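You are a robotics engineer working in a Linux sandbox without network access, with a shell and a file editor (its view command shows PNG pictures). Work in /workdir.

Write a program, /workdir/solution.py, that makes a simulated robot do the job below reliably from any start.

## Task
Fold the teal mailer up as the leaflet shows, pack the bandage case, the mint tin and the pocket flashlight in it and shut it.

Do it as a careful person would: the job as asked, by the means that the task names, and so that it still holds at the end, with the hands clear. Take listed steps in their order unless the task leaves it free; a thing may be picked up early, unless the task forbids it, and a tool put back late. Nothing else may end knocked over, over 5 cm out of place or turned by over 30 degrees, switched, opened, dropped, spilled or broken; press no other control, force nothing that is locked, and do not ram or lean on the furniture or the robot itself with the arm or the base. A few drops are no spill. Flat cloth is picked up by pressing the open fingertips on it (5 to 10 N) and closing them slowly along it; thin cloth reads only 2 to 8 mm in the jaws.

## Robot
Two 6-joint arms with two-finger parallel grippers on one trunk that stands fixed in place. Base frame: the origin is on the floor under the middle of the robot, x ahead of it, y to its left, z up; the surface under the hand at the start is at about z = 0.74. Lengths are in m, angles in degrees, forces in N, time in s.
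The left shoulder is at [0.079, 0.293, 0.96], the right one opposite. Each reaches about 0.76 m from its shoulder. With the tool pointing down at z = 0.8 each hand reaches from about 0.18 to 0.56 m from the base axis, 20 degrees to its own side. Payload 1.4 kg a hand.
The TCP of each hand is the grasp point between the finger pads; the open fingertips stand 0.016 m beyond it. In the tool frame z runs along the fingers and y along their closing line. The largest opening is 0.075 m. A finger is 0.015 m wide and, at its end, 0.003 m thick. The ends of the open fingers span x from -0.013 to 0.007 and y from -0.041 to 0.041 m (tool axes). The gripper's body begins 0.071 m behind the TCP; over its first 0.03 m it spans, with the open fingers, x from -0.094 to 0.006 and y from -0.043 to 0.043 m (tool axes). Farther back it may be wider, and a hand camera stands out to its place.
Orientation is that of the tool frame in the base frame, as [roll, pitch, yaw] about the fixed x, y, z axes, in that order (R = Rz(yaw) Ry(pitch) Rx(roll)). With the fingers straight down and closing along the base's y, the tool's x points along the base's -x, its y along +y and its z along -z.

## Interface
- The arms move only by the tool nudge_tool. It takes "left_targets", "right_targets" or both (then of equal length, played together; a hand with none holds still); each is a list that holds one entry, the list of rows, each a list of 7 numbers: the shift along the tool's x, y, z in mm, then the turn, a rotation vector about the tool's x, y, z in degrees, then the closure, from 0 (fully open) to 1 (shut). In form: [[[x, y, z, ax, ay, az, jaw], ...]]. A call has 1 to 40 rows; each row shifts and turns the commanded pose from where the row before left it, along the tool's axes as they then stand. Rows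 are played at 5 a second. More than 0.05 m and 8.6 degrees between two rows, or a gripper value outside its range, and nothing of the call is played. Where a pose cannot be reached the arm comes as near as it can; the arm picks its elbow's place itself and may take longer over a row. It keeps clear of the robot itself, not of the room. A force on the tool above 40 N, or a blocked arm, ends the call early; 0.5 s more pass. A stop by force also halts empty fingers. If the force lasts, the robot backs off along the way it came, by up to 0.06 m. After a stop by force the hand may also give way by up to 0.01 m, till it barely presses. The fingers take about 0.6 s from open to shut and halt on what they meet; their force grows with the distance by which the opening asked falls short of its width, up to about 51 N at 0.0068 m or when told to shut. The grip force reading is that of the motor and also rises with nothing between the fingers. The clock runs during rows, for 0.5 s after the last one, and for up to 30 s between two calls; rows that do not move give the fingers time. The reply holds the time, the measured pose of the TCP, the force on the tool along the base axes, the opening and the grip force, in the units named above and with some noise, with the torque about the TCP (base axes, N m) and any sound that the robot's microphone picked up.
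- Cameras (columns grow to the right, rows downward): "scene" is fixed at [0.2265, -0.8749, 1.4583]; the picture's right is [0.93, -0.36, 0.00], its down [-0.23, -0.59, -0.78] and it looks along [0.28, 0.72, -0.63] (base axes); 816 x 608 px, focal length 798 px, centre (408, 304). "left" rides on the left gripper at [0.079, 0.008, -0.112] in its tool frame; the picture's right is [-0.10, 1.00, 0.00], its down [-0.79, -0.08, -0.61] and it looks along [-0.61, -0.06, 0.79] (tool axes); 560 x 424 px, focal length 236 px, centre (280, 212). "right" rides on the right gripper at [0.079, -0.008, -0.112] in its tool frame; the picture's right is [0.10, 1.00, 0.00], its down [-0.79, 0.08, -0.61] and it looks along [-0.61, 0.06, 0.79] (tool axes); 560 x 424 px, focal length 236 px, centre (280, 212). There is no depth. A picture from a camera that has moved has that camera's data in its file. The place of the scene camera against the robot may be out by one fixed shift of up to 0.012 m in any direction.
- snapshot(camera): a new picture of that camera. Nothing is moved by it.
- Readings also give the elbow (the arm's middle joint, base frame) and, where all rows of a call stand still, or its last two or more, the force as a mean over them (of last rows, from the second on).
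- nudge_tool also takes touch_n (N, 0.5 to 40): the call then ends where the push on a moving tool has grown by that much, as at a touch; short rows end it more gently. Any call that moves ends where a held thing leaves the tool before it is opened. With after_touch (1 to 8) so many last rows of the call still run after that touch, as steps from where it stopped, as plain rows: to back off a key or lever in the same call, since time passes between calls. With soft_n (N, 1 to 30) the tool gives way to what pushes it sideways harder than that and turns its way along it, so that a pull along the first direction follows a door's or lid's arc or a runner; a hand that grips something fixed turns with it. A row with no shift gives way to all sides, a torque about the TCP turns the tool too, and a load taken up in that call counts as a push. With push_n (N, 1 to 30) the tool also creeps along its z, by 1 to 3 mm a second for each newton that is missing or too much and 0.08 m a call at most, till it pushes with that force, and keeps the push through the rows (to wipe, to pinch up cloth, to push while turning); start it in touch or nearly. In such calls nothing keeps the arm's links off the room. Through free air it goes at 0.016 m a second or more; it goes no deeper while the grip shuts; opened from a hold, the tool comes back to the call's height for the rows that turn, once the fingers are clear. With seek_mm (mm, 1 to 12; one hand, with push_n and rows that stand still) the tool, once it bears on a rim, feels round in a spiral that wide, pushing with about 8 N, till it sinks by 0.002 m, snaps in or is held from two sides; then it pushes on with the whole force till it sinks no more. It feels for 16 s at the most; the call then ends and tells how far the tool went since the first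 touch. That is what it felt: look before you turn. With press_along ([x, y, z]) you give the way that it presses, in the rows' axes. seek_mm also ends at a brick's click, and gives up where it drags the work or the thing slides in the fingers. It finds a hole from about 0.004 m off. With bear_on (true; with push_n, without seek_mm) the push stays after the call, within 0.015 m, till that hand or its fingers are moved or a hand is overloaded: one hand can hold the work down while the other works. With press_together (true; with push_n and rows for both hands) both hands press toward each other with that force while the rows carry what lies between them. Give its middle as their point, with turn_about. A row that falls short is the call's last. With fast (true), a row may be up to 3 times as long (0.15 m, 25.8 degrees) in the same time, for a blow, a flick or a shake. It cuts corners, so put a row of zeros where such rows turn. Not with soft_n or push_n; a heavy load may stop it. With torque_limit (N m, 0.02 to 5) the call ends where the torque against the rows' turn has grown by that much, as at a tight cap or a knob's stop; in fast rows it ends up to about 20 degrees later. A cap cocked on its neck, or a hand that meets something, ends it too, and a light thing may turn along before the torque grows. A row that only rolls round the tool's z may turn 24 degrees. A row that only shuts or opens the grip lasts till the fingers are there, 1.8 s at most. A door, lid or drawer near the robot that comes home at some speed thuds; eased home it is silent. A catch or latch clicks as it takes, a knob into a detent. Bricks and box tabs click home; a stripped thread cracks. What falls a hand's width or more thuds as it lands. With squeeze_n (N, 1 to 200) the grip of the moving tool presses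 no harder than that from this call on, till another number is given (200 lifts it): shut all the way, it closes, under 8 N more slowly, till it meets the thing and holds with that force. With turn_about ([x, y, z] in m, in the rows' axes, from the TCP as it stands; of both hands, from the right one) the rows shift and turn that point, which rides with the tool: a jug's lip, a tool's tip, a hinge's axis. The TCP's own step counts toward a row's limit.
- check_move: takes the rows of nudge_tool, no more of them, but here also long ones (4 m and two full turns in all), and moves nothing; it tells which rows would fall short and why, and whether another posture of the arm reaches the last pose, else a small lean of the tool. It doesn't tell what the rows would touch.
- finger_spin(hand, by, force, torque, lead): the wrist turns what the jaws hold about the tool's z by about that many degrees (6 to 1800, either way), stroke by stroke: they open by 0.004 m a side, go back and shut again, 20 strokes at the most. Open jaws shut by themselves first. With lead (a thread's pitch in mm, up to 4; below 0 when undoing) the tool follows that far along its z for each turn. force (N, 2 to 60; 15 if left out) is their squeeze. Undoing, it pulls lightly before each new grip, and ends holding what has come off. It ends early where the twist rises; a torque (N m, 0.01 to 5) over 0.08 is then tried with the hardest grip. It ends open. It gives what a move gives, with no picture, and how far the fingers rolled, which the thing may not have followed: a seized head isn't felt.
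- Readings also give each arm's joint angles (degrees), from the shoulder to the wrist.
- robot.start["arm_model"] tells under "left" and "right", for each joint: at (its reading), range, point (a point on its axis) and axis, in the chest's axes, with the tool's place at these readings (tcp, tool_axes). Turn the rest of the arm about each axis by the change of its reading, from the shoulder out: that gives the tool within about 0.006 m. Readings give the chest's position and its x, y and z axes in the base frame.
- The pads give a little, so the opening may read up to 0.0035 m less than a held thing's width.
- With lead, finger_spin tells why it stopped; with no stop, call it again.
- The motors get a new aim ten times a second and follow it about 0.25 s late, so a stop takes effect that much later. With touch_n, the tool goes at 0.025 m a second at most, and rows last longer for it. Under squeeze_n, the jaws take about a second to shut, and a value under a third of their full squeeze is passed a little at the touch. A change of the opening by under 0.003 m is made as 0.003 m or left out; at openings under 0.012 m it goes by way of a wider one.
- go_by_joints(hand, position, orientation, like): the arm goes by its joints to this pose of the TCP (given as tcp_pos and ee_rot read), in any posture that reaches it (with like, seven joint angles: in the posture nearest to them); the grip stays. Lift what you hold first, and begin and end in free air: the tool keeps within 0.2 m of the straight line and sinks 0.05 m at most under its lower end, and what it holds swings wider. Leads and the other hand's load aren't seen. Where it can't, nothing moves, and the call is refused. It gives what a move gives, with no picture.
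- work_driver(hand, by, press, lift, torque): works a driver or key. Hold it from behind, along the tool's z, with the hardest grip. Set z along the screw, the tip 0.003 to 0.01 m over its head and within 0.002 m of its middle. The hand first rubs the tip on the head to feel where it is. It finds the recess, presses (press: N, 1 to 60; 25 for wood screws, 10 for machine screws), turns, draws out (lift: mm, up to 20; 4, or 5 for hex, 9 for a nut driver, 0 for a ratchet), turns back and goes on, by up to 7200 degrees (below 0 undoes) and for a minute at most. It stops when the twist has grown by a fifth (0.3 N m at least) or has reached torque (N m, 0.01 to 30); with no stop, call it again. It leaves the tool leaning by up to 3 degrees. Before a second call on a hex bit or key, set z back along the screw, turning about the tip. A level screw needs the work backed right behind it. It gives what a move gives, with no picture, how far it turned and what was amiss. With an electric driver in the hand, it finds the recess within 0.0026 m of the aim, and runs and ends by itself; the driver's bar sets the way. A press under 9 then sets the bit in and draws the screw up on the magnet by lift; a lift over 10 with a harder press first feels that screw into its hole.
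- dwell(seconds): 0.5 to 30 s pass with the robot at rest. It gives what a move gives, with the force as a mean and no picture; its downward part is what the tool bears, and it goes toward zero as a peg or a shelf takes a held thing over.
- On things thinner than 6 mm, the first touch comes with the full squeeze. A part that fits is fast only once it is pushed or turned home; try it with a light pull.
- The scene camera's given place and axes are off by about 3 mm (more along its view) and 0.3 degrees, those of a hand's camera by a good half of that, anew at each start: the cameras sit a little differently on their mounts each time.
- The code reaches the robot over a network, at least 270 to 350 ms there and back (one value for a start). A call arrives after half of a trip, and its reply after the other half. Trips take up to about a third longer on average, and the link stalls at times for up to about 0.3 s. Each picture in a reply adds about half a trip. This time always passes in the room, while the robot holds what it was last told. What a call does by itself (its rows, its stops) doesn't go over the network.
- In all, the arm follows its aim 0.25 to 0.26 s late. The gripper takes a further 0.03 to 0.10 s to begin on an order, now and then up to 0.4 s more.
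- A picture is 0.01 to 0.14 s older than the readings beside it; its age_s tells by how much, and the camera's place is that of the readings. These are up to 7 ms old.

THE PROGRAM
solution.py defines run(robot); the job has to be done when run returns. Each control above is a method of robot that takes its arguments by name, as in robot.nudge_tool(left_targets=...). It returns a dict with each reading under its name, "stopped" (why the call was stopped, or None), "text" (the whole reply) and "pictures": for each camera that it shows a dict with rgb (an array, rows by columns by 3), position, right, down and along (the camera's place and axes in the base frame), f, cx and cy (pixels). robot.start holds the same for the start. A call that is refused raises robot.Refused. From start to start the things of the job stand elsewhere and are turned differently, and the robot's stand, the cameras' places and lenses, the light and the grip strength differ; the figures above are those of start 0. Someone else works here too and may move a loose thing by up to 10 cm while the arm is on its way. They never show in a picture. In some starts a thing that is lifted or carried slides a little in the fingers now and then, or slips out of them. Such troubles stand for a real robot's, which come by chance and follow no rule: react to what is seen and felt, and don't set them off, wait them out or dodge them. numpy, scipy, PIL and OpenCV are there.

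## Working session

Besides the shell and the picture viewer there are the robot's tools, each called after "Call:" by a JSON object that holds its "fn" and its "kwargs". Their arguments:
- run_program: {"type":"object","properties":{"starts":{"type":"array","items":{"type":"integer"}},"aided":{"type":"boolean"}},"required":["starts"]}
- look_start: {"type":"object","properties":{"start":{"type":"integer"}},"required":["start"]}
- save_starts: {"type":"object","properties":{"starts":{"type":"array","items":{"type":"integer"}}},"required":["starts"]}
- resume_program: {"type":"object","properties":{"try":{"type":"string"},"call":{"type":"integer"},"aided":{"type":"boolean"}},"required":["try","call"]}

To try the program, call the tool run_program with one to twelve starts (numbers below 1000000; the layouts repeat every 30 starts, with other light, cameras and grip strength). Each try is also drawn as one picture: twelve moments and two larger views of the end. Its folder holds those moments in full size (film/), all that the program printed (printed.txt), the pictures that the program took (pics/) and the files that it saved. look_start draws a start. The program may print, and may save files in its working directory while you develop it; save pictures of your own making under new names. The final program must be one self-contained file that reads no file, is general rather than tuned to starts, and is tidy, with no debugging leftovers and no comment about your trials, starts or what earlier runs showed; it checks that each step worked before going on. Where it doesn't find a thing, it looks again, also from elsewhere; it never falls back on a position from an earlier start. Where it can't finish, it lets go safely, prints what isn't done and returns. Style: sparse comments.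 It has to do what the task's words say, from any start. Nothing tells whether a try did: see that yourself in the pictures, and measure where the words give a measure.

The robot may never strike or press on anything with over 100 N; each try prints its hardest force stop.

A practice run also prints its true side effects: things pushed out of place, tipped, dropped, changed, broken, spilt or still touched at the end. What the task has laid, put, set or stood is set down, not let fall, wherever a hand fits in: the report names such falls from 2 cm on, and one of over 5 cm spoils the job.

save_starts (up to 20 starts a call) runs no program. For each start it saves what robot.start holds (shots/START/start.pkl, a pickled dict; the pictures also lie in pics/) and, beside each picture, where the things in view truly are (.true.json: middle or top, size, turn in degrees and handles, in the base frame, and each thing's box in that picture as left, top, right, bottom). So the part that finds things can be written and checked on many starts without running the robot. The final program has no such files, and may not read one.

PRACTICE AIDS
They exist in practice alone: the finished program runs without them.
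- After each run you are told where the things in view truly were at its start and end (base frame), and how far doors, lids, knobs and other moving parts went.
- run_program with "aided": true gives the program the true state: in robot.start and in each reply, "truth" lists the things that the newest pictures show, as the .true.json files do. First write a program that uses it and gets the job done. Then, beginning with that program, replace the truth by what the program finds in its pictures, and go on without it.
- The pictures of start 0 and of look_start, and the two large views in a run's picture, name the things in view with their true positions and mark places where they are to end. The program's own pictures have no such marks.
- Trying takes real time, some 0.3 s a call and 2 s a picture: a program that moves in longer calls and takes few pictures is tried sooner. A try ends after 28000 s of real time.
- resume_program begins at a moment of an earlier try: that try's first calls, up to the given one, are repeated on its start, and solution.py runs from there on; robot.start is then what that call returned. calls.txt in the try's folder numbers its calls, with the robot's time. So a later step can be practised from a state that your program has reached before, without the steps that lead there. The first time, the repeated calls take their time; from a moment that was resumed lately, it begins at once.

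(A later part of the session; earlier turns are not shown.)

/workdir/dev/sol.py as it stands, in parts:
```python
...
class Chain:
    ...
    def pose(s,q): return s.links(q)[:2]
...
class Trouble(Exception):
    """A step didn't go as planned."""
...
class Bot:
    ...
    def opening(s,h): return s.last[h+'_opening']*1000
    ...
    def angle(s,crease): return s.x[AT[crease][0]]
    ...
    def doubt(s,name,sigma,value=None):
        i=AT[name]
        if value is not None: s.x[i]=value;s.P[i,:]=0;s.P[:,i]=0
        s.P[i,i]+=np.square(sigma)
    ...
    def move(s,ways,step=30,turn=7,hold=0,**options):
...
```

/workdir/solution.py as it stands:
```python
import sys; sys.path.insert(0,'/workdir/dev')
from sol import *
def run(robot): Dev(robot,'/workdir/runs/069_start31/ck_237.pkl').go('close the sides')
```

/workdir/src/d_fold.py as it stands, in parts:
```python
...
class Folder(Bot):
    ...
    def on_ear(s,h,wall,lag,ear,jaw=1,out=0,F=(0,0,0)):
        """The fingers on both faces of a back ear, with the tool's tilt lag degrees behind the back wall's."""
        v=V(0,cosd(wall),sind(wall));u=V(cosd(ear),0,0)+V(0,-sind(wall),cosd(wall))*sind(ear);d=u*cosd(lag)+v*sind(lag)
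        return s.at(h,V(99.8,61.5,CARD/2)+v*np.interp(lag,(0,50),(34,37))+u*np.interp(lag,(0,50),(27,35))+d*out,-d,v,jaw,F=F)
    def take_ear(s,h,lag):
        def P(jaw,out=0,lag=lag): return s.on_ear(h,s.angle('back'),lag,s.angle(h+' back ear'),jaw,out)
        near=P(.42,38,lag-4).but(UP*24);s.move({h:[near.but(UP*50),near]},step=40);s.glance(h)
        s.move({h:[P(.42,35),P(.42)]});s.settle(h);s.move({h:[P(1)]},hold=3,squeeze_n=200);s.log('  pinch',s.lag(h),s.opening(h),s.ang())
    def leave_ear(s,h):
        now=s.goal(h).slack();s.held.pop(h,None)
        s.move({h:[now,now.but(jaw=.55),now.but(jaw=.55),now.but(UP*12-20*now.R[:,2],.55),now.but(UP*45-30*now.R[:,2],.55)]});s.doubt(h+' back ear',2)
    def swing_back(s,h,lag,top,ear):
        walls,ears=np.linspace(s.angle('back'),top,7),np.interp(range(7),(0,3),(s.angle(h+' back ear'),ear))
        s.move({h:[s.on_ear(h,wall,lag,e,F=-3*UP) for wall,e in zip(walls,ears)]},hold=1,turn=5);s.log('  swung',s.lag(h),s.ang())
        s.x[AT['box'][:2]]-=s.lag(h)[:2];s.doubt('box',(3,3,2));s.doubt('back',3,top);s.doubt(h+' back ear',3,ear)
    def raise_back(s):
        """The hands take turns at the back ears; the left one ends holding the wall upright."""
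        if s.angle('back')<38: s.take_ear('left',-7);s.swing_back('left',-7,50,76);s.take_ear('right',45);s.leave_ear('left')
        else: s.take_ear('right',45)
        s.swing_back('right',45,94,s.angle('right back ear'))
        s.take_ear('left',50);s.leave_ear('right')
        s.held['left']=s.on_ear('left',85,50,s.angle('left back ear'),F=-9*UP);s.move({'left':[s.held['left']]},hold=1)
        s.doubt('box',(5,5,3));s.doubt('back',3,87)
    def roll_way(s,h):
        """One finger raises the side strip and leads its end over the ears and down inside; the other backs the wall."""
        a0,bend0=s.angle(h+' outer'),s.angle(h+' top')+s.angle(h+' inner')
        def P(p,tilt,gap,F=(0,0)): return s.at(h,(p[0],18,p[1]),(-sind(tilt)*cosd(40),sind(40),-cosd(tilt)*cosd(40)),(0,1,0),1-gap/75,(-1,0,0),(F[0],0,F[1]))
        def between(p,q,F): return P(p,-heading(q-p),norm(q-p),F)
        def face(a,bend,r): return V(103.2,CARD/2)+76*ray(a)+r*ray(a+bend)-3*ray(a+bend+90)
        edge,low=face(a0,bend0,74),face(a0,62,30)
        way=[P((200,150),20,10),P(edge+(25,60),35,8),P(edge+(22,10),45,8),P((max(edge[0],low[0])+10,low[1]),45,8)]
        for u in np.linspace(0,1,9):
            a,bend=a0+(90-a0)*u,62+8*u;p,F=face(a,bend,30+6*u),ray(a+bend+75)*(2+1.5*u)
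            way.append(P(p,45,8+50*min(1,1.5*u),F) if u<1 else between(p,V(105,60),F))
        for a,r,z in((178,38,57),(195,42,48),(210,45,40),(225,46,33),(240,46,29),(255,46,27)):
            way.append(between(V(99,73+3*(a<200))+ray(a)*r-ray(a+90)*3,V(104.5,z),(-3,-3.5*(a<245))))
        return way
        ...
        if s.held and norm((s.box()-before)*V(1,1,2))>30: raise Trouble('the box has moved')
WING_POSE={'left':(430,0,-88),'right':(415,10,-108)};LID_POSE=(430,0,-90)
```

Call:
{"fn": "resume_program", "kwargs": {"try": "069_start31", "call": 16, "aided": true}}

```text
start 31: the program ran to its end; ended at 51 s after 17 calls; force stops 0; side effects: none; picture: runs/070_start31/film.png
truly, at the start (base frame, m): teal mailer middle [0.314, 0.168, 0.741], turned -92.0 degrees; bandage case middle [0.294, 0.521, 0.748], turned -12.0 degrees; teal mailer inside top [0.318, 0.167, 0.743], turned -92.0 degrees; mint tin middle [0.484, 0.387, 0.748], turned -33.0 degrees; pocket flashlight middle [0.208, -0.18, 0.748], turned 30.0 degrees; teal mailer right outer wall middle [0.308, 0.029, 0.741], turned to 0.0 degrees (shut 90.0, open 0.0); teal mailer right wall top middle [0.306, -0.01, 0.741], turned to 0.0 degrees (shut 90.0, open 0.0); teal mailer right front ear middle [0.213, 0.044, 0.741], turned to -0.0 degrees (shut 90.0, open 0.0); teal mailer left front ear middle [0.224, 0.299, 0.741], turned to -0.0 degrees (shut 90.0, open 0.0); teal mailer right inner wall middle [0.305, -0.048, 0.741], turned to 0.0 degrees (shut 90.0, open 0.0); teal mailer left wall top middle [0.322, 0.345, 0.741], turned to 0.0 degrees (shut 90.0, open 0.0); teal mailer left inner wall middle [0.323, 0.383, 0.741], turned to 0.0 degrees (shut 90.0,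 open 0.0); teal mailer left outer wall middle [0.32, 0.306, 0.741], turned to 0.0 degrees (shut 90.0, open 0.0); teal mailer right back ear middle [0.404, 0.036, 0.741], turned to 0.0 degrees (shut 90.0, open 0.0); teal mailer front wall middle [0.217, 0.172, 0.741], turned to 0.0 degrees (shut 90.0, open 0.0); teal mailer left back ear middle [0.415, 0.291, 0.741], turned to 0.0 degrees (shut 90.0, open 0.0)
truly, at the end (base frame, m): teal mailer middle [0.314, 0.168, 0.741], turned -92.0 degrees; bandage case middle [0.294, 0.521, 0.748], turned -12.0 degrees; teal mailer inside top [0.318, 0.167, 0.743], turned -92.0 degrees; mint tin middle [0.484, 0.387, 0.748], turned -33.0 degrees; pocket flashlight middle [0.179, -0.103, 0.748], turned 30.0 degrees; teal mailer right wall top middle [0.306, -0.01, 0.741], turned to 0.0 degrees (shut 90.0, open 0.0); teal mailer right inner wall middle [0.305, -0.048, 0.741], turned to 0.0 degrees (shut 90.0, open 0.0); teal mailer right outer wall middle [0.308, 0.029, 0.741], turned to 0.0 degrees (shut 90.0, open 0.0); teal mailer right back ear middle [0.404, 0.036, 0.741], turned to 0.0 degrees (shut 90.0, open 0.0); teal mailer left inner wall middle [0.323, 0.383, 0.741], turned to 0.0 degrees (shut 90.0, open 0.0); teal mailer right front ear middle [0.213, 0.044, 0.741], turned to -0.0 degrees (shut 90.0, open 0.0); teal mailer left wall top middle [0.322, 0.345, 0.741], turned to 0.0 degrees (shut 90.0, open 0.0); teal mailer left outer wall middle [0.32, 0.306, 0.741], turned to 0.0 degrees (shut 90.0, open 0.0); teal mailer left front ear middle [0.224, 0.299, 0.741], turned to -0.0 degrees (shut 90.0, open 0.0); teal mailer right lid wing middle [0.501, 0.041, 0.741], turned to 0.0 degrees (shut 90.0, open 0.0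); teal mailer back wall middle [0.411, 0.163, 0.741], turned to -0.0 degrees (shut 90.0, open 0.0)
truly, parts that move: teal mailer right outer wall turns from 90 (shut) to 0 (open) degrees: 0 at the start, 0 to 0 on the way, 0 at the end; teal mailer right wall top turns from 90 (shut) to 0 (open) degrees: 0 at the start, 0 to 0 on the way, 0 at the end; teal mailer right front ear turns from 90 (shut) to 0 (open) degrees: -0 at the start, -0 to -0 on the way, -0 at the end; teal mailer left front ear turns from 90 (shut) to 0 (open) degrees: -0 at the start, -0 to -0 on the way, -0 at the end; teal mailer right inner wall turns from 90 (shut) to 0 (open) degrees: 0 at the start, 0 to 0 on the way, 0 at the end; teal mailer left wall top turns from 90 (shut) to 0 (open) degrees: 0 at the start, 0 to 0 on the way, 0 at the end; teal mailer left inner wall turns from 90 (shut) to 0 (open) degrees: 0 at the start, 0 to 0 on the way, 0 at the end; teal mailer left outer wall turns from 90 (shut) to 0 (open) degrees: 0 at the start, 0 to 0 on the way, 0 at the end
```

```bash
cd /workdir; tmp/lg ''; sed -n '1,3p;236,239p' runs/069_start31/calls.txt | cut -c1-150; wc -l runs/069_start31/calls.txt
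```

```text
== close the sides 237 cpu1
CK 237 close the sides 22s
  searched 0.45 0.0645 (329,167,-93)
look 240 glance 6.5% (329,167,-93)  | T-15,+1,+1 LBE=0 RBE=0 RFE=-0 RIW=0 RWT=0
  pinch (12,-58,-54) 0.0 | T-15,+1,+1 LFE=-0 LIW=0 LWT=0
  swung (46,-46,-40) | T-15,+1,+1 FW=0
LIMIT 245 right (55,56,36,89,102,59) (332,82,902)
EXTRA 246 right hand out of reach, approached as far as the arm can row 4 (row 4: the arm would meet the robot's body; short by 0.028 m and 3.0 degrees)
TROUBLE a pose is out of reach | T+31,-45,+1
EXTRA 248 left hand out of reach, approached as far as the arm can row 2 (row 2: the arm would meet the robot's body; short by 0.01 m and 0.0 degrees)
  searched 0.15 0.266 (329,189,-93)
look 254 achieve 15.0% (282,213,-93) back=48 lbe=76 | T+32,-45,+1
CK 254 GAVE UP 50s
could not close the sides | T+32,-45,+1
1 2.4 s nudge_tool
2 2.7 s snapshot
3 3.2 s snapshot
236 401.4 s snapshot
237 401.9 s snapshot
238 404.8 s nudge_tool
239 405.1 s snapshot
263 runs/069_start31/calls.txt
```

Call:
{"fn": "resume_program", "kwargs": {"try": "069_start31", "call": 237, "aided": true}}

```text
start 31: the program ran to its end; ended at 485 s after 43 calls; force stops 0; side effects: none; picture: runs/071_start31/film.png
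truly, at the start (base frame, m): teal mailer middle [0.314, 0.168, 0.741], turned -92.0 degrees; bandage case middle [0.294, 0.521, 0.748], turned -12.0 degrees; teal mailer inside top [0.318, 0.167, 0.743], turned -92.0 degrees; mint tin middle [0.484, 0.387, 0.748], turned -33.0 degrees; pocket flashlight middle [0.208, -0.18, 0.748], turned 30.0 degrees; teal mailer right outer wall middle [0.308, 0.029, 0.741], turned to 0.0 degrees (shut 90.0, open 0.0); teal mailer right wall top middle [0.306, -0.01, 0.741], turned to 0.0 degrees (shut 90.0, open 0.0); teal mailer right front ear middle [0.213, 0.044, 0.741], turned to -0.0 degrees (shut 90.0, open 0.0); teal mailer left front ear middle [0.224, 0.299, 0.741], turned to -0.0 degrees (shut 90.0, open 0.0); teal mailer right inner wall middle [0.305, -0.048, 0.741], turned to 0.0 degrees (shut 90.0, open 0.0); teal mailer left wall top middle [0.322, 0.345, 0.741], turned to 0.0 degrees (shut 90.0, open 0.0); teal mailer left inner wall middle [0.323, 0.383, 0.741], turned to 0.0 degrees (shut 90.0, open 0.0); teal mailer left outer wall middle [0.32, 0.306, 0.741], turned to 0.0 degrees (shut 90.0, open 0.0); teal mailer right back ear middle [0.404, 0.036, 0.741], turned to 0.0 degrees (shut 90.0, open 0.0); teal mailer front wall middle [0.217, 0.172, 0.741], turned to 0.0 degrees (shut 90.0, open 0.0); teal mailer left back ear middle [0.415, 0.291, 0.741], turned to 0.0 degrees (shut 90.0, open 0.0)
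truly, at the end (base frame, m): teal mailer middle [0.335, 0.018, 0.741], turned -94.0 degrees; bandage case middle [0.327, 0.537, 0.748], turned 41.0 degrees; teal mailer inside top [0.339, 0.017, 0.743], turned -94.0 degrees; mint tin middle [0.484, 0.387, 0.748], turned -33.0 degrees; pocket flashlight middle [0.342, -0.391, 0.748], turned -18.0 degrees; teal mailer right wall top middle [0.325, -0.131, 0.799], turned to 31.1 degrees (shut 90.0, open 0.0); teal mailer right inner wall middle [0.327, -0.103, 0.822], turned to 64.5 degrees (shut 90.0, open 0.0); teal mailer left inner wall middle [0.35, 0.23, 0.758], turned to 18.6 degrees (shut 90.0, open 0.0); teal mailer right outer wall middle [0.326, -0.108, 0.769], turned to 50.1 degrees (shut 90.0, open 0.0); teal mailer left front ear middle [0.301, 0.13, 0.779], turned to 69.2 degrees (shut 90.0, open 0.0); teal mailer left wall top middle [0.347, 0.195, 0.742], turned to 8.0 degrees (shut 90.0, open 0.0); teal mailer right front ear middle [0.289, -0.08, 0.78], turned to 88.8 degrees (shut 90.0, open 0.0); teal mailer right back ear middle [0.394, -0.088, 0.785], turned to 86.7 degrees (shut 90.0, open 0.0); teal mailer left outer wall middle [0.345, 0.156, 0.742], turned to 0.0 degrees (shut 90.0, open 0.0); teal mailer right lid wing middle [0.481, -0.111, 0.833], turned to 0.1 degrees (shut 90.0, open 0.0); teal mailer left back ear middle [0.409, 0.119, 0.785], turned to 76.3 degrees (shut 90.0, open 0.0)
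truly, parts that move: teal mailer right outer wall turns from 90 (shut) to 0 (open) degrees: 0 at the start, 0 to 89.5 on the way, 50.1 at the end; teal mailer right wall top turns from 90 (shut) to 0 (open) degrees: 0 at the start, 0 to 60.4 on the way, 31.1 at the end; teal mailer right front ear turns from 90 (shut) to 0 (open) degrees: -0 at the start, -0 to 89.5 on the way, 88.8 at the end; teal mailer left front ear turns from 90 (shut) to 0 (open) degrees: -0 at the start, -0 to 87.6 on the way, 69.2 at the end; teal mailer right inner wall turns from 90 (shut) to 0 (open) degrees: 0 at the start, 0 to 111.3 on the way, 64.5 at the end; teal mailer left wall top turns from 90 (shut) to 0 (open) degrees: 0 at the start, 0 to 8.1 on the way, 8 at the end; teal mailer left inner wall turns from 90 (shut) to 0 (open) degrees: 0 at the start, 0 to 18.8 on the way, 18.6 at the end; teal mailer left outer wall turns from 90 (shut) to 0 (open) degrees: 0 at the start, 0 to 0.4 on the way, 0 at the end
```

```bash
cd /workdir; tmp/lg ''
```

```text
== close the sides 237 cpu0
CK 237 close the sides 402s
look 240 glance 0.1% (355,27,-92)  | T-14,+1,+0
  pinch (2,-2,4) 2.1 | T-14,-0,+0 LBE=97
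  swung (-1,1,4) | T-10,-3,+1 BW=50 LBE=75
look 248 glance 0.0% (359,24,-92) back=50 lbe=76 | T-14,+0,+1
  pinch (-0,2,3) 2.1 | T-14,+0,+1
  swung (1,1,-1) | T-14,+0,-0 BW=92
look 257 glance 0.6% (360,23,-92) back=93 lt=11 li=17 | T-15,+1,-0
  pinch (-3,0,-1) 2.1 | T-14,-0,-0
CK 263 raised 444s
look 266 glance 0.0% (359,21,-92) back=84 rt=16 | T-14,+1,+0 BW=85
  in (-6,-9,-13) 23.2 | T-15,+3,-1 LBE=78 RBE=91 RIW=111 ROW=90 RWT=46
  seat 0 (91,-27,86) 27.7 (-2,-0,22) | T-12,+1,+1 RWT=50
EXTRA 272 right hand out of reach, approached as far as the arm can row 2 (row 2: the arm would meet the robot's body; short by 0.012 m and 2.0 degrees)
TROUBLE a pose is out of reach | T-12,+1,+1 RIW=108 RWT=52
STOP 274 row 4 (right hand): the held thing left the tool; the commanded 
  searched 0.0188 0.265 (423,23,-67)
look 280 achieve 1.9% (358,22,-92)  | T-23,-4,-2 LFE=69 RBE=87 RIW=64 ROW=50 RWT=31
CK 280 GAVE UP 483s
could not close the sides | T-23,-4,-2
```

```bash
cd /workdir; grep -n "def " dev/job.py | cut -c1-120; for r in 046 047 048; do echo == $r; cat runs/${r}_start30/solution.py | tail -12| cut -c1-200; tmp/lg '' $r | head -60 | cut -c1-170; done
```

```text
2:def lean(fwd=0,inward=0):
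5:def turned(a): return V(-sind(a),cosd(a),0)
6:def ray(a): return V(cosd(a),sind(a))
7:def swung(a): return V(-sind(a),cosd(a))
8:def corner(l): return V(61.5,72.3)+119.4*swung(l)
12:    def park(s,*hands):
18:    def drag(s,target):
22:            def P(h,z,F=(0,0,0)): return s.at(h,(140,0,z),lean(0,10),turned(20),F=F)
35:    def hold(s,h,x,y,force=18,plate=20,fwd=5,inward=25):
39:    def release(s,h,up=90):
41:    def work(s,h,way,brace=.5,**kw):
49:    def flap(s,h,hinge,out,plate,skew):
52:        def P(r,z,F=(0,0),t=.22,jaw=0,u=0): return s.at(h,hinge+out*r+UP*z,unit(-UP-out*t+V(*skew)),turned(plate+u),j
53:        def where(t=''):
56:    def lift(s,h,hinge,out,L,plate,skew=(0,0,0),stiff=1.2,name='',top=65,ease=((15,50),(1,.45))):
58:        def A(a): return P(*(ray(a)*(L-2)-V(0,1)),-ray(a)*push*np.interp(a,*ease)+ray(a+90)*(stiff+.5)*min(a/12,1))
70:    def sweep(s,h,hinge,out,L,plate,skew=(0,0,0),stiff=1.2,top=180,swing=0):
72:        def E(u): return P((L-14)*(1-u),6+(r-6)*u,V(.1*u-1.6,(1-u)*.7*(u>0))*stiff,.45,.45)
73:        def A(a,f=1): return P(*(ray(a)*r+V(0,(a-90)/90*2*T)),ray(a+90)*f*stiff*(1.1+a/250),.45-.3*(a-90)/90,.45,swin
78:    def front(s):
83:    def back_ear(s,h):
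89:    def front_ear(s,h):
92:        def P(b,v=50,jaw=1):
100:    def eargrip(s,h,B,lag,ear,jaw=1,out=0,F=(0,0,0)):
104:    def take_ear(s,h,lag):
106:        def E(jaw,out=0): return s.eargrip(h,s.x[IX['back']],lag,s.x[IX[n]],jaw,out)
112:    def leave_ear(s,h):
115:    def swing(s,h,lag,top,ear0,ear1):
119:    def back(s):
124:    def steady(s,e):
127:    def strip(s,h):
133:    def rollway(s,h,a0,bend0,t=40):
135:        def I(p,tilt,gap,F=(0,0)): return s.at(h,(p[0],18,p[1]),(-sind(tilt)*cosd(t),sind(t),-cosd(tilt)*cosd(t)),(0
136:        def between(p,q,F): d=q-p;return I(p,np.degrees(np.arctan2(-d[1],d[0])),np.linalg.norm(d),F)
137:        def face(a,bend,r): return H+76*ray(a)+r*ray(a+bend)-3*ray(a+bend+90)
146:    def close(s,h,debug=False):
148:        def way(): return s.rollway(h,s.x[IX['outer'+n]],s.x[IX['top'+n]]+s.x[IX['inner'+n]])
156:    def seat(s,h,plan=((22,0),(28,0),(28,16),(32,16),(32,16),(32,0),(34,0),(34,0))):
158:        def S(z,gap,F=0): return s.at(h,(100,-36,z),lean(40),(0,1,0),1-gap/75,F=(0,0,-F),depth=-71)
159:        def say(t): s.log('  ',t,s.tipat(h),s.opening(h),s.last[h+'_gripper_force'],s.force(h),s.ang())
169:    def unseat(s,h,deep=True):
172:    def wallgrip(s,h,jaw=1,up=0,F=(0,0,0)): return s.at(h,V(100,-27,56+up),lean(42),(0,1,0),jaw,F=F)
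173:    def take_wall(s,h):
177:    def bear(s,h):
179:    def carry(s,h,target):
183:    def follow(s,h,way,n=2,gain=.15,most=4,tol=7,**kw):
195:    def wingway(s,h,dip=20):
197:        def W(x,y,gap,F=(0,0),z=125): return s.at(h,(x,y,z),(-cosd(dip),0,-sind(dip)),(0,0,1),1-gap/75,(0,-1,0),(F[0
198:        def A(b,r=45):
203:    def wing(s,h):
210:    def press_wall(s,h):
211:        def P(z,F=0,t=8): return s.at(h,(98,22,74+z),lean(5,31),turned(-8),F=F*lean(0,t))
216:    def lidangle(s): return s.x[IX['lid']]+s.x[IX['back']]-90
217:    def tuck(s,h):
218:        def G(l,t,jaw=1,out=0,tilt=None):
228:    def lidway(s,h,l0,t0,r=41):
229:        def ontuck(l,t,off=0): return corner(l)+r*swung(l+t)+(T/2+off)*swung(l+t-90)
230:        def onlid(l,off=0): return corner(l)-22*swung(l)+(T/2+off)*swung(l-90)
231:        def G(p,tilt,gap,F=(0,0),finger=-1): return s.at(h,(20,*p),lean(tilt),(-1,0,0),1-gap/75,(0,finger,0),(0,*F))
232:        def both(l,t):
241:    def shut(s,h):
242:        def way(): return s.lidway(h,s.lidangle(),s.x[IX['tuck']])
== 046
import sys; sys.path.insert(0,'/workdir/dev')
from job import *
def run(robot):
    s=Job(robot);s.restore('/workdir/runs/042_start30/ck_back.pkl')
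    s.steady(s.x[IX['bearL']])
    s.close('right',True);s.look('scene',*HANDS,tag='end');s.log(s.ang());s.check('closed')
  held | T[0.413, -0.009, 0.742] y-93.0 t0 FW=79 LBE=77 LFE=89 LIW=32 LWT=6 RBE=90 RFE=89 RWT=22
look close [(215, 330), (86, 104)] med 0.32 box [422.3, -11.1, -93.1] front=81 back=85 fearR=90 bearR=92 topR=16 innerR=13 fearL=90 bearL=76 topL=10 innerL=27
  behind [255.8, 14.7, 26.6] | T[0.413, -0.009, 0.742] y-93.0 t0 BW=85 FW=79 LBE=77 LFE=89 LIW=32 LWT=6 RIW=6 RWT=22
  in [71.0, 13.6, 88.2] [0.6, -4.4, -4.2] 47.3 | T[0.411, -0.007, 0.741] y-95.0 t0 LBE=79 LFE=89 LWT=6 RBE=94 RFE=94 RIW=17 ROW=91 RWT=50
  in [50.3, 17.2, 60.4] [-8.2, -0.8, 7.3] 47.5 | T[0.411, -0.007, 0.741] y-95.0 t0 LBE=79 LFE=89 LWT=6 RBE=105 RFE=98 RIW=51 ROW=91 RWT=64
  in [73.8, 23.0, 43.8] [-10.4, 5.0, 14.5] 22.1 | T[0.413, -0.008, 0.741] y-93.0 t0 LBE=78 LFE=89 LWT=6 RBE=93 RFE=92 RIW=103 ROW=90 RWT=54
   a [92.4, -30.2, 105.2] 18.9 6.3 [-2.6, -1.4, 4.7] | T[0.415, -0.009, 0.741] y-92.0 t0 LBE=77 LFE=89 LWT=6 RBE=90 RFE=89 RIW=110 ROW=90 RWT=54 None
   b [92.9, -32.0, 83.9] 18.1 7.3 [0.1, -0.6, 16.8] | T[0.415, -0.009, 0.741] y-92.0 t0 LBE=77 LFE=89 LIW=32 LWT=6 RBE=90 RFE=90 RIW=114 ROW=90 RWT=56 None
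   c [95.8, -35.7, 79.0] 14.6 5.0 [-0.6, -0.1, 25.3] | T[0.415, -0.009, 0.741] y-92.0 t0 LBE=77 LFE=89 LIW=32 LWT=6 RBE=90 RFE=90 RIW=113 ROW=90 RWT=61 None
   d [98.0, -36.8, 76.2] 9.5 6.0 [0.3, -0.3, 32.3] | T[0.415, -0.009, 0.741] y-92.0 t0 LBE=77 LFE=89 LIW=32 LWT=6 RBE=90 RFE=90 RIW=111 ROW=90 RWT=68 None
   e [97.9, -37.0, 75.6] 8.9 28.4 [0.0, -0.3, 32.3] | T[0.415, -0.009, 0.741] y-92.0 t0 BW=85 LBE=77 LFE=89 LIW=32 LWT=6 RBE=90 RFE=90 RIW=105 ROW=90 RWT=75 None
   f [98.0, -37.0, 75.1] 9.2 7.3 [0.2, 2.0, 31.3] | T[0.415, -0.009, 0.741] y-92.0 t0 BW=85 LBE=77 LFE=89 LIW=32 LWT=6 RBE=90 RFE=90 RIW=101 ROW=90 RWT=79 None
EXTRA heard click, click
   open [87.8, -35.0, 79.5] 39.2 0.0 [1.5, 4.1, 17.9] | T[0.415, -0.01, 0.741] y-92.0 t0 BW=85 LBE=77 LFE=89 LIW=32 LWT=6 RBE=90 RFE=90 RIW=99 ROW=90 RWT=81 None
   free [98.9, -94.5, 150.9] 39.7 0.0 [1.8, 1.4, -1.3] | T[0.415, -0.01, 0.742] y-93.0 t1 FW=87 LBE=77 LFE=89 LIW=32 LWT=6 RBE=90 RFE=90 RIW=98 ROW=90 RWT=81 None
look end [(205, 326), (70, 138), (101, 201)] med 0.45 box [422.2, -10.8, -93.2] front=81 back=85 fearR=90 bearR=91 outerR=90 topR=90 innerR=90 fearL=92 bearL=77 topL=10 i
| T[0.415, -0.01, 0.742] y-93.0 t1 LBE=77 LFE=89 LIW=32 LWT=6 RBE=90 RFE=90 RIW=98 ROW=90 RWT=81
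CHECKPOINT closed 143
== 047
import sys; sys.path.insert(0,'/workdir/dev')
from job import *
def run(robot):
    s=Job(robot);s.restore('/workdir/runs/042_start30/ck_back.pkl')
    s.steady(s.x[IX['bearL']])
    s.close('right');s.check('right');s.leave_ear('left');s.held.pop('left');s.close('left',True);s.check('left')
    s.move({h:s.unseat(h) for h in HANDS});s.park(*HANDS)
    s.look('scene',*HANDS,tag='end');s.log(s.ang());s.check('closed')
  held | T[0.413, -0.009, 0.742] y-93.0 t0 FW=79 LBE=77 LFE=89 LIW=32 LWT=6 RBE=90 RFE=89 RWT=22
look close [(215, 331), (86, 104)] med 0.29 box [422.3, -11.2, -93.1] front=81 back=85 fearR=90 bearR=92 topR=15 innerR=13 fearL=90 bearL=76 topL=10 innerL=27
  behind [255.6, 15.1, 26.6] | T[0.413, -0.009, 0.742] y-93.0 t0 BW=85 FW=79 LBE=77 LFE=89 LIW=32 LWT=6 RIW=6 RWT=22
  in [73.8, 22.2, 44.5] [-10.4, 4.2, 15.1] 21.9 | T[0.412, -0.007, 0.741] y-94.0 t0 LBE=78 LFE=89 LWT=6 RBE=93 RFE=92 RIW=104 ROW=90 RWT=54
   a [91.8, -30.5, 105.6] 18.9 8.0 [-3.4, -1.4, 5.8] | T[0.414, -0.009, 0.741] y-93.0 t0 LBE=77 LFE=89 LWT=6 RBE=90 RFE=89 RIW=110 ROW=90 RWT=53
   b [95.4, -35.4, 77.5] 17.3 4.7 [0.2, 1.3, 30.1] | T[0.414, -0.009, 0.741] y-93.0 t0 LBE=77 LFE=89 LIW=32 LWT=6 RBE=90 RFE=90 RIW=112 ROW=90 RWT=58
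   c [98.0, -35.5, 76.7] 8.9 23.7 [-1.4, -2.1, 34.7] | T[0.414, -0.009, 0.741] y-93.0 t0 LBE=77 LFE=89 LIW=32 LWT=6 RBE=90 RFE=90 RIW=117 ROW=90 RWT=63
   c [97.8, -35.6, 76.6] 8.9 6.5 [-0.4, 1.6, 32.5] | T[0.414, -0.009, 0.741] y-93.0 t0 LBE=77 LFE=89 LIW=32 LWT=6 RBE=90 RFE=90 RIW=115 ROW=90 RWT=64
   c [97.6, -35.7, 76.3] 8.9 24.2 [-0.0, -0.0, 31.9] | T[0.414, -0.009, 0.741] y-93.0 t0 LBE=77 LFE=89 LIW=32 LWT=6 RBE=90 RFE=90 RIW=113 ROW=90 RWT=67
   c [97.7, -35.6, 76.2] 9.2 6.5 [-0.4, 1.4, 31.0] | T[0.414, -0.009, 0.741] y-93.0 t0 LBE=77 LFE=89 LIW=32 LWT=6 RBE=90 RFE=90 RIW=111 ROW=90 RWT=69
   c [97.8, -35.8, 76.1] 8.9 24.2 [-0.6, -0.4, 31.1] | T[0.414, -0.009, 0.741] y-93.0 t0 LBE=77 LFE=89 LIW=32 LWT=6 RBE=90 RFE=90 RIW=109 ROW=90 RWT=71
   c [97.9, -35.8, 75.8] 9.2 6.4 [-1.0, 1.1, 31.2] | T[0.414, -0.009, 0.741] y-93.0 t0 LBE=77 LFE=89 LIW=32 LWT=6 RBE=90 RFE=90 RIW=106 ROW=90 RWT=74
   c [97.9, -35.5, 75.4] 8.9 23.7 [-0.5, 0.4, 31.2] | T[0.414, -0.009, 0.741] y-93.0 t0 LBE=77 LFE=89 LIW=32 LWT=6 RBE=90 RFE=90 RIW=103 ROW=90 RWT=77
   c [98.2, -35.4, 75.3] 9.2 6.8 [-0.4, 2.9, 29.9] | T[0.414, -0.009, 0.741] y-93.0 t0 LBE=77 LFE=89 LIW=32 LWT=6 RBE=90 RFE=90 RIW=101 ROW=90 RWT=79
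EXTRA heard click, click
   c [98.2, -35.5, 75.2] 8.9 24.2 [-0.4, 0.9, 30.3] | T[0.414, -0.009, 0.741] y-93.0 t0 LBE=77 LFE=89 LIW=32 LWT=6 RBE=90 RFE=90 RIW=100 ROW=90 RWT=80
CHECKPOINT right 139
  left | T[0.414, -0.009, 0.742] y-93.0 t0 BW=86 LBE=77 LFE=89 LLW=-1 RBE=90 RFE=90 RIW=100 ROW=90 RWT=80
look close [(119, 331), (107, 114)] med 0.53 box [422.4, -11.6, -93.0] front=87 back=85 fearR=90 bearR=90 outerR=90 topR=90 innerR=90 fearL=90 bearL=76 topL=10 innerL=27
  behind [-247.6, 16.1, 24.1] | T[0.414, -0.009, 0.742] y-93.0 t0 BW=86 FW=87 LBE=77 LIW=32 LWT=6 RBE=90 RIW=100 ROW=90 RWT=80
  in [-72.1, 13.2, 85.0] [-1.7, -4.8, -7.4] 47.8 | T[0.415, -0.01, 0.741] y-93.0 t0 BW=86 LBE=91 LFE=91 LIW=62 LLW=-1 LOW=90 LWT=19 RBE=90 RIW=100 ROW=90 RWT=80
  in [-58.4, 13.0, 47.2] [0.2, -5.0, -5.9] 47.5 | T[0.415, -0.01, 0.741] y-93.0 t0 BW=86 FW=87 LBE=91 LFE=91 LIW=110 LLW=-1 LOW=90 LWT=20 RBE=90 RIW=100 ROW=90 RWT=80
  in [-81.0, 14.1, 30.5] [3.2, -3.9, 1.1] 21.3 | T[0.415, -0.011, 0.741] y-93.0 t0 BW=86 FW=87 LBE=90 LFE=90 LIW=132 LOW=90 LWT=31 RBE=90 RIW=100 ROW=90 RWT=80
   a [-97.4, -38.5, 95.1] 18.1 5.6 [-5.0, 2.3, 4.0] | T[0.415, -0.011, 0.741] y-93.0 t0 BW=86 FW=87 LBE=90 LFE=90 LIW=128 LOW=90 LWT=39 RBE=90 RIW=100 ROW=90 RWT=80
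EXTRA stopped in row 10 (left hand) the force on the tool passed its limit at 42 N (the readings are from after the stop); the commanded pose is now the measured one
STOP stopped in row 10 (left hand): the force on the tool passed its limit at 42 N (the readings are from after the stop); the commanded pose is now the measured one
   b [-101.3, 21.6, 19.2] 9.5 20.2 [-4.9, 1.4, 38.2] | T[0.417, -0.012, 0.742] y-94.0 t0 BW=86 FW=87 LBE=90 LFE=90 LIW=114 LOW=90 LWT=66 RBE=90 RIW=100 ROW=90 RWT=80
EXTRA stopped in row 9 (left hand) the force on the tool passed its limit at 44 N (the readings are from after the stop); the commanded pose is now the measured one
STOP stopped in row 9 (left hand): the force on the tool passed its limit at 44 N (the readings are from after the stop); the commanded pose is now the measured one
   c [-100.9, 22.0, 18.8] 8.6 23.9 [-0.9, -0.3, 6.9] | T[0.416, -0.012, 0.742] y-94.0 t0 BW=86 FW=87 LBE=90 LFE=90 LIW=114 LOW=90 LWT=66 RBE=90 RIW=100 ROW=90 RWT=80
EXTRA stopped in row 9 (left hand) the force on the tool passed its limit at 42 N (the readings are from after the stop); the commanded pose is now the measured one
STOP stopped in row 9 (left hand): the force on the tool passed its limit at 42 N (the readings are from after the stop); the commanded pose is now the measured one
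   c [-100.6, 22.0, 18.7] 8.6 23.9 [0.1, -1.5, 5.5] | T[0.416, -0.012, 0.742] y-94.0 t0 BW=86 FW=87 LBE=90 LFE=90 LIW=114 LOW=90 LWT=66 RBE=90 RIW=100 ROW=90 RWT=80
EXTRA stopped in row 10 (left hand) the force on the tool passed its limit at 40 N (the readings are from after the stop); the commanded pose is now the measured one
STOP stopped in row 10 (left hand): the force on the tool passed its limit at 40 N (the readings are from after the stop); the commanded pose is now the measured one
   c [-100.7, 22.1, 18.7] 8.6 24.1 [-1.8, -0.2, 41.1] | T[0.416, -0.012, 0.742] y-94.0 t0 BW=86 FW=87 LBE=90 LFE=90 LIW=114 LOW=90 LWT=66 RBE=90 RIW=100 ROW=90 RWT=80
EXTRA stopped in row 12 (left hand) the arm was blocked; the commanded pose is now the measured one
STOP stopped in row 12 (left hand): the arm was blocked; the commanded pose is now the measured one
   c [-100.7, 22.3, 18.7] 8.6 23.6 [-2.1, -0.6, 38.2] | T[0.417, -0.012, 0.742] y-94.0 t0 BW=86 FW=87 LBE=90 LFE=90 LIW=113 LOW=90 LWT=67 RBE=90 RIW=100 ROW=90 RWT=80
EXTRA stopped in row 10 (left hand) the force on the tool passed its limit at 41 N (the readings are from after the stop); the commanded pose is now the measured one
STOP stopped in row 10 (left hand): the force on the tool passed its limit at 41 N (the readings are from after the stop); the commanded pose is now the measured one
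   c [-100.7, 22.3, 18.7] 8.6 24.4 [-4.2, 1.3, 40.3] | T[0.417, -0.012, 0.742] y-94.0 t0 BW=86 FW=87 LBE=90 LFE=90 LIW=112 LOW=90 LWT=68 RBE=90 RIW=100 ROW=90 RWT=80
EXTRA stopped in row 10 (left hand) the force on the tool passed its limit at 40 N (the readings are from after the stop); the commanded pose is now the measured one
STOP stopped in row 10 (left hand): the force on the tool passed its limit at 40 N (the readings are from after the stop); the commanded pose is now the measured one
   c [-100.7, 22.3, 18.5] 8.6 24.3 [-3.2, -0.2, 39.3] | T[0.417, -0.012, 0.742] y-94.0 t0 BW=86 FW=87 LBE=90 LFE=90 LIW=112 LOW=90 LWT=68 RBE=90 RIW=100 ROW=90 RWT=80
EXTRA stopped in row 12 (left hand) the arm was blocked; the commanded pose is now the measured one
STOP stopped in row 12 (left hand): the arm was blocked; the commanded pose is now the measured one
   c [-100.8, 22.6, 18.5] 8.6 24.2 [-3.3, 0.0, 38.4] | T[0.417, -0.012, 0.742] y-94.0 t0 BW=86 FW=87 LBE=90 LFE=90 LIW=111 LOW=90 LWT=69 RBE=90 RIW=100 ROW=90 RWT=80
EXTRA stopped in row 10 (left hand) the force on the tool passed its limit at 40 N (the readings are from after the stop); the commanded pose is now the measured one
STOP stopped in row 10 (left hand): the force on the tool passed its limit at 40 N (the readings are from after the stop); the commanded pose is now the measured one
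   c [-100.7, 22.8, 18.4] 8.9 23.8 [-4.0, 0.8, 39.4] | T[0.417, -0.012, 0.742] y-94.0 t0 BW=86 FW=87 LBE=90 LFE=90 LIW=111 LOW=90 LWT=69 RBE=90 RIW=100 ROW=90 RWT=80
EXTRA stopped in row 10 (left hand) the force on the tool passed its limit at 40 N (the readings are from after the stop); the commanded pose is now the measured one
STOP stopped in row 10 (left hand): the force on the tool passed its limit at 40 N (the readings are from after the stop); the commanded pose is now the measured one
   c [-100.8, 23.3, 18.2] 8.9 24.6 [-3.2, 1.8, 39.6] | T[0.417, -0.012, 0.742] y-94.0 t0 BW=86 FW=87 LBE=90 LFE=90 LIW=110 LOW=90 LWT=70 RBE=90 RIW=100 ROW=90 RWT=80
EXTRA stopped in row 10 (left hand) the force on the tool passed its limit at 42 N (the readings are from after the stop); the commanded pose is now the measured one
STOP stopped in row 10 (left hand): the force on the tool passed its limit at 42 N (the readings are from after the stop); the commanded pose is now the measured one
   c [-100.9, 23.5, 18.1] 8.9 24.7 [-2.4, 0.9, 40.3] | T[0.417, -0.012, 0.742] y-94.0 t0 BW=86 FW=87 LBE=90 LFE=90 LIW=109 LOW=90 LWT=71 RBE=90 RIW=100 ROW=90 RWT=80
CHECKPOINT left 160
look end [(0, 304), (5, 239), (0, 306)] med 0.05 box [422.4, -11.5, -93.0] front=87 back=85 fearR=90 bearR=90 outerR=90 topR=90 innerR=90 fearL=90 bearL=90 outerL=90 topL
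| T[0.358, 0.014, 0.741] y-85.0 t0 LBE=88 LFE=89 LIW=73 LLW=-1 LOW=51 LWT=40 RFE=90 RIW=100 ROW=90 RWT=79
== 048
import sys; sys.path.insert(0,'/workdir/dev')
from job import *
def run(robot):
    s=Job(robot);s.restore('/workdir/runs/047_start30/ck_right.pkl')
    s.leave_ear('left');s.held.pop('left');s.close('left');s.check('left')
    if s.clicks<2: return
    s.move({h:s.unseat(h) for h in HANDS});s.park(*HANDS)
    s.look('scene',*HANDS,tag='end');s.log(s.ang());s.check('closed')
  left | T[0.414, -0.009, 0.742] y-93.0 t0 BW=86 LBE=77 LFE=89 LLW=-1 LWT=6 RBE=90 RFE=90 RIW=100 ROW=90 RWT=80
look close [(119, 333), (106, 113)] med 0.51 box [422.5, -11.7, -93.0] front=87 back=85 fearR=90 bearR=90 outerR=90 topR=90 innerR=90 fearL=90 bearL=76 topL=10 innerL=27
  behind [-247.7, 17.0, 23.9] | T[0.414, -0.009, 0.742] y-93.0 t0 BW=86 FW=87 LIW=32 LWT=6 RBE=90 RFE=90 RIW=100 ROW=90 RWT=80
  in [-81.5, 14.1, 30.8] [2.7, -3.9, 1.4] 21.1 | T[0.415, -0.011, 0.741] y-93.0 t0 BW=86 FW=87 LBE=90 LFE=90 LIW=132 LOW=90 LWT=31 RBE=90 RFE=90 RIW=100 ROW=90 RWT=80
CHECKPOINT preL 145
   a [-97.6, -37.9, 95.6] 17.8 5.2 [-4.4, 2.1, 3.9] | T[0.415, -0.011, 0.741] y-93.0 t0 BW=86 FW=87 LBE=90 LFE=90 LIW=128 LOW=90 LWT=40 RBE=90 RFE=90 RIW=100 ROW=90 RWT=8
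   b [-100.4, -37.8, 83.2] 9.2 9.5 [-3.5, 0.8, 20.7] | T[0.415, -0.011, 0.741] y-93.0 t0 BW=86 LBE=90 LFE=90 LIW=113 LOW=90 LWT=67 RBE=90 RFE=90 RIW=100 ROW=90 RWT=80
   c0 [-100.7, -37.9, 83.0] 9.2 9.2 [-2.6, 0.5, 21.8] | T[0.415, -0.011, 0.741] y-93.0 t0 BW=86 LBE=90 LFE=90 LIW=112 LOW=90 LWT=68 RBE=90 RFE=90 RIW=100 ROW=90 RWT=80
   c0 [-101.8, -40.0, 79.0] 9.2 10.3 [-3.4, 0.7, 26.0] | T[0.415, -0.011, 0.741] y-93.0 t0 BW=86 LBE=90 LFE=90 LIW=105 LOW=90 LWT=75 RBE=90 RFE=90 RIW=100 ROW=90 RWT=80
EXTRA heard click, click
   c16 [-100.8, -41.7, 75.6] 16.2 0.0 [-3.4, -0.8, 26.6] | T[0.415, -0.011, 0.741] y-93.0 t0 BW=88 LBE=90 LFE=90 LIW=92 LOW=90 LWT=88 RBE=90 RFE=90 RIW=100 ROW=90 RWT=80
CHECKPOINT left 151
look end [(97, 297), (157, 246), (177, 263)] med 0.6 box [422.6, -11.7, -93.1] front=88 back=85 fearR=90 bearR=90 outerR=90 topR=90 innerR=90 fearL=90 bearL=90 outerL=90 
| T[0.415, -0.011, 0.741] y-94.0 t0 BW=89 FW=89 LIW=88 LLW=-1 LOW=90 LWT=91 RIW=99 ROW=90 RWT=81
CHECKPOINT closed 156
```

```bash
cd /workdir; python3 - <<'E'
p='src/d_fold.py';t=open(p).read()
old=t[t.index("    def raise_back(s)"):t.index("    def roll_way")]
new='''    def slide(s,target,grips):
        """Slide the box to a pose by what the hands hold; grips gives their goals at the box's present pose."""
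        start=s.box();ways=[]
        for u in np.linspace(0,1,5): s.x[AT['box']]=start+(target-start)*u;ways.append(grips())
        s.move({h:[goals[h] for goals in ways] for h in ways[0]},step=20,turn=4,hold=1);s.doubt('box',(5,5,3))
    def raise_back(s):
        """The hands take turns at the back ears; the left one ends holding the wall upright."""
        if s.angle('back')<38: s.take_ear('left',-7);s.swing_back('left',-7,50,76);s.take_ear('right',45);s.leave_ear('left')
        else: s.take_ear('right',45)
        s.swing_back('right',45,92,s.angle('right back ear'));s.take_ear('left',50)
        s.slide(s.close_pose,lambda:{h:s.on_ear(h,s.angle('back'),lag,s.angle(h+' back ear'),F=-2*UP) for h,lag in zip(HANDS,(50,45))});s.leave_ear('right')
        s.held['left']=s.on_ear('left',85,50,s.angle('left back ear'),F=-9*UP);s.move({'left':[s.held['left']]},hold=1);s.doubt('back',3,87)
'''
t=t.replace(old,new)
t=t.replace("""s.log('  pinch',s.lag(h),s.opening(h),s.ang())
    def leave_ear""","""s.log('  pinch',s.lag(h),s.opening(h),s.ang())
        if not 1<s.opening(h)<4.5: raise Trouble('missed the ear')
    def leave_ear""")
t=t.replace("WING_POSE={","Folder.close_pose=V(405,20,-90)\nWING_POSE={")
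open(p,'w').write(t)
E
tmp/rs 069 237 'close the sides'
```

```text
(no output)
```

Call:
{"fn": "resume_program", "kwargs": {"try": "069_start31", "call": 237, "aided": true}}

```text
start 31: the program ran to its end; ended at 490 s after 45 calls; force stops 0; side effects: none; picture: runs/072_start31/film.png
truly, at the start (base frame, m): teal mailer middle [0.314, 0.168, 0.741], turned -92.0 degrees; bandage case middle [0.294, 0.521, 0.748], turned -12.0 degrees; teal mailer inside top [0.318, 0.167, 0.743], turned -92.0 degrees; mint tin middle [0.484, 0.387, 0.748], turned -33.0 degrees; pocket flashlight middle [0.208, -0.18, 0.748], turned 30.0 degrees; teal mailer right outer wall middle [0.308, 0.029, 0.741], turned to 0.0 degrees (shut 90.0, open 0.0); teal mailer right wall top middle [0.306, -0.01, 0.741], turned to 0.0 degrees (shut 90.0, open 0.0); teal mailer right front ear middle [0.213, 0.044, 0.741], turned to -0.0 degrees (shut 90.0, open 0.0); teal mailer left front ear middle [0.224, 0.299, 0.741], turned to -0.0 degrees (shut 90.0, open 0.0); teal mailer right inner wall middle [0.305, -0.048, 0.741], turned to 0.0 degrees (shut 90.0, open 0.0); teal mailer left wall top middle [0.322, 0.345, 0.741], turned to 0.0 degrees (shut 90.0, open 0.0); teal mailer left inner wall middle [0.323, 0.383, 0.741], turned to 0.0 degrees (shut 90.0, open 0.0); teal mailer left outer wall middle [0.32, 0.306, 0.741], turned to 0.0 degrees (shut 90.0, open 0.0); teal mailer right back ear middle [0.404, 0.036, 0.741], turned to 0.0 degrees (shut 90.0, open 0.0); teal mailer front wall middle [0.217, 0.172, 0.741], turned to 0.0 degrees (shut 90.0, open 0.0); teal mailer left back ear middle [0.415, 0.291, 0.741], turned to 0.0 degrees (shut 90.0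, open 0.0)
truly, at the end (base frame, m): teal mailer middle [0.388, 0.019, 0.777], turned -93.0 degrees; bandage case middle [0.327, 0.537, 0.748], turned 41.0 degrees; mint tin middle [0.484, 0.387, 0.748], turned -33.0 degrees; pocket flashlight middle [0.342, -0.391, 0.748], turned -18.0 degrees; teal mailer right wall top middle [0.413, -0.133, 0.823], turned to 30.8 degrees (shut 90.0, open 0.0); teal mailer left inner wall middle [0.409, 0.231, 0.792], turned to 18.3 degrees (shut 90.0, open 0.0); teal mailer right front ear middle [0.373, -0.081, 0.83], turned to 88.8 degrees (shut 90.0, open 0.0); teal mailer left front ear middle [0.383, 0.121, 0.831], turned to 87.2 degrees (shut 90.0, open 0.0); teal mailer left wall top middle [0.398, 0.197, 0.778], turned to 7.8 degrees (shut 90.0, open 0.0); teal mailer right inner wall middle [0.428, -0.106, 0.842], turned to 65.4 degrees (shut 90.0, open 0.0); teal mailer right outer wall middle [0.397, -0.108, 0.799], turned to 49.1 degrees (shut 90.0, open 0.0); teal mailer left outer wall middle [0.395, 0.158, 0.778], turned to 0.3 degrees (shut 90.0, open 0.0); teal mailer right back ear middle [0.463, -0.086, 0.773], turned to 87.0 degrees (shut 90.0, open 0.0); teal mailer front wall middle [0.354, 0.021, 0.844], turned to 81.8 degrees (shut 90.0, open 0.0); teal mailer left back ear middle [0.474, 0.121, 0.773], turned to 76.4 degrees (shut 90.0, open 0.0); teal mailer right lid wing middle [0.562, -0.109, 0.76], turned to 0.1 degrees (shut 90.0, open 0.0)
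truly, parts that move: teal mailer right outer wall turns from 90 (shut) to 0 (open) degrees: 0 at the start, 0 to 89.6 on the way, 49.1 at the end; teal mailer right wall top turns from 90 (shut) to 0 (open) degrees: 0 at the start, 0 to 56.9 on the way, 30.8 at the end; teal mailer right front ear turns from 90 (shut) to 0 (open) degrees: -0 at the start, -0 to 89.5 on the way, 88.8 at the end; teal mailer left front ear turns from 90 (shut) to 0 (open) degrees: -0 at the start, -0 to 87.6 on the way, 87.2 at the end; teal mailer right inner wall turns from 90 (shut) to 0 (open) degrees: 0 at the start, 0 to 112.2 on the way, 65.4 at the end; teal mailer left wall top turns from 90 (shut) to 0 (open) degrees: 0 at the start, 0 to 8.1 on the way, 7.8 at the end; teal mailer left inner wall turns from 90 (shut) to 0 (open) degrees: 0 at the start, 0 to 18.8 on the way, 18.3 at the end; teal mailer left outer wall turns from 90 (shut) to 0 (open) degrees: 0 at the start, 0 to 1 on the way, 0.3 at the end
```

```bash
cd /workdir; tmp/lg ''
```

```text
== close the sides 237 cpu1
CK 237 close the sides 402s
look 240 glance 0.1% (355,27,-92)  | T-14,+1,+0
  pinch (2,-2,2) 2.1 | T-14,-0,+0 LBE=98
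  swung (0,0,3) | T-11,-2,+0 BW=50 LBE=76
look 248 glance 0.0% (358,24,-92) back=49 lbe=76 | T-14,+1,+0
  pinch (-0,2,1) 2.1 | T-13,+1,+0
  swung (2,1,-1) | T-13,-0,+0 BW=92
look 257 glance 0.6% (359,23,-92) back=92 lt=11 li=17 | T-14,+1,+0
  pinch (-7,0,-4) 2.1 | T-11,+1,-2 LBE=78
CK 264 raised 446s
look 267 glance 0.0% (408,19,-91) back=85 rt=16 | T-14,+1,+0 BW=85
  in (-11,-10,-19) 23.2 | T-12,+2,+1 RBE=92 RIW=109 ROW=89 RWT=44
  seat 0 (91,-24,85) 26.0 (-0,1,15) | T-10,-0,+2 RIW=112 RWT=49
  seat 0 (94,-28,79) 25.5 (1,3,25) | T-10,-0,+2 RIW=109 RWT=53
STOP 274 row 5 (right hand): the arm was blocked; the commanded pose is n
TROUBLE stopped in row 5 (right hand): the arm was blocked | T-8,+1,+2 RWT=57
  searched 0.148 0.11 (446,56,-94)
look 282 achieve 14.8% (408,19,-91)  | T-20,-0,-2 t35 FW=82 RBE=87 RIW=65 ROW=49 RWT=31
CK 282 GAVE UP 488s
could not close the sides | T-20,-0,-2 t35
```

```bash
cd /workdir; ls runs/072_start31/film runs/072_start31/pics | head -40; sed -n '264,282p' runs/072_start31/calls.txt
```

```text
runs/072_start31/film:
00_401s.png
01_405s.png
02_405s.png
03_418s.png
04_433s.png
05_433s.png
06_449s.png
07_449s.png
08_474s.png
09_489s.png
10_489s.png
11_490s.png

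runs/072_start31/pics:
280_right.json
280_right.png
282_scene.json
282_scene.png
283_left.json
283_left.png
290_scene.json
290_scene.png
291_right.json
291_right.png
299_scene.json
299_scene.png
300_left.json
300_left.png
309_scene.json
309_scene.png
310_right.json
310_right.png
324_scene.json
324_scene.png
325_left.json
325_left.png
326_right.json
326_right.png
264 446.3 s nudge_tool
265 449.0 s nudge_tool
266 449.3 s snapshot
267 449.9 s snapshot
268 452.1 s nudge_tool
269 459.7 s nudge_tool
270 461.5 s nudge_tool
271 463.8 s nudge_tool
272 465.6 s nudge_tool
273 468.0 s nudge_tool
274 470.4 s nudge_tool
275 472.3 s nudge_tool
276 474.4 s nudge_tool
277 481.1 s nudge_tool
278 482.7 s nudge_tool
279 488.5 s nudge_tool
280 488.9 s snapshot
281 489.4 s snapshot
282 489.9 s snapshot
```

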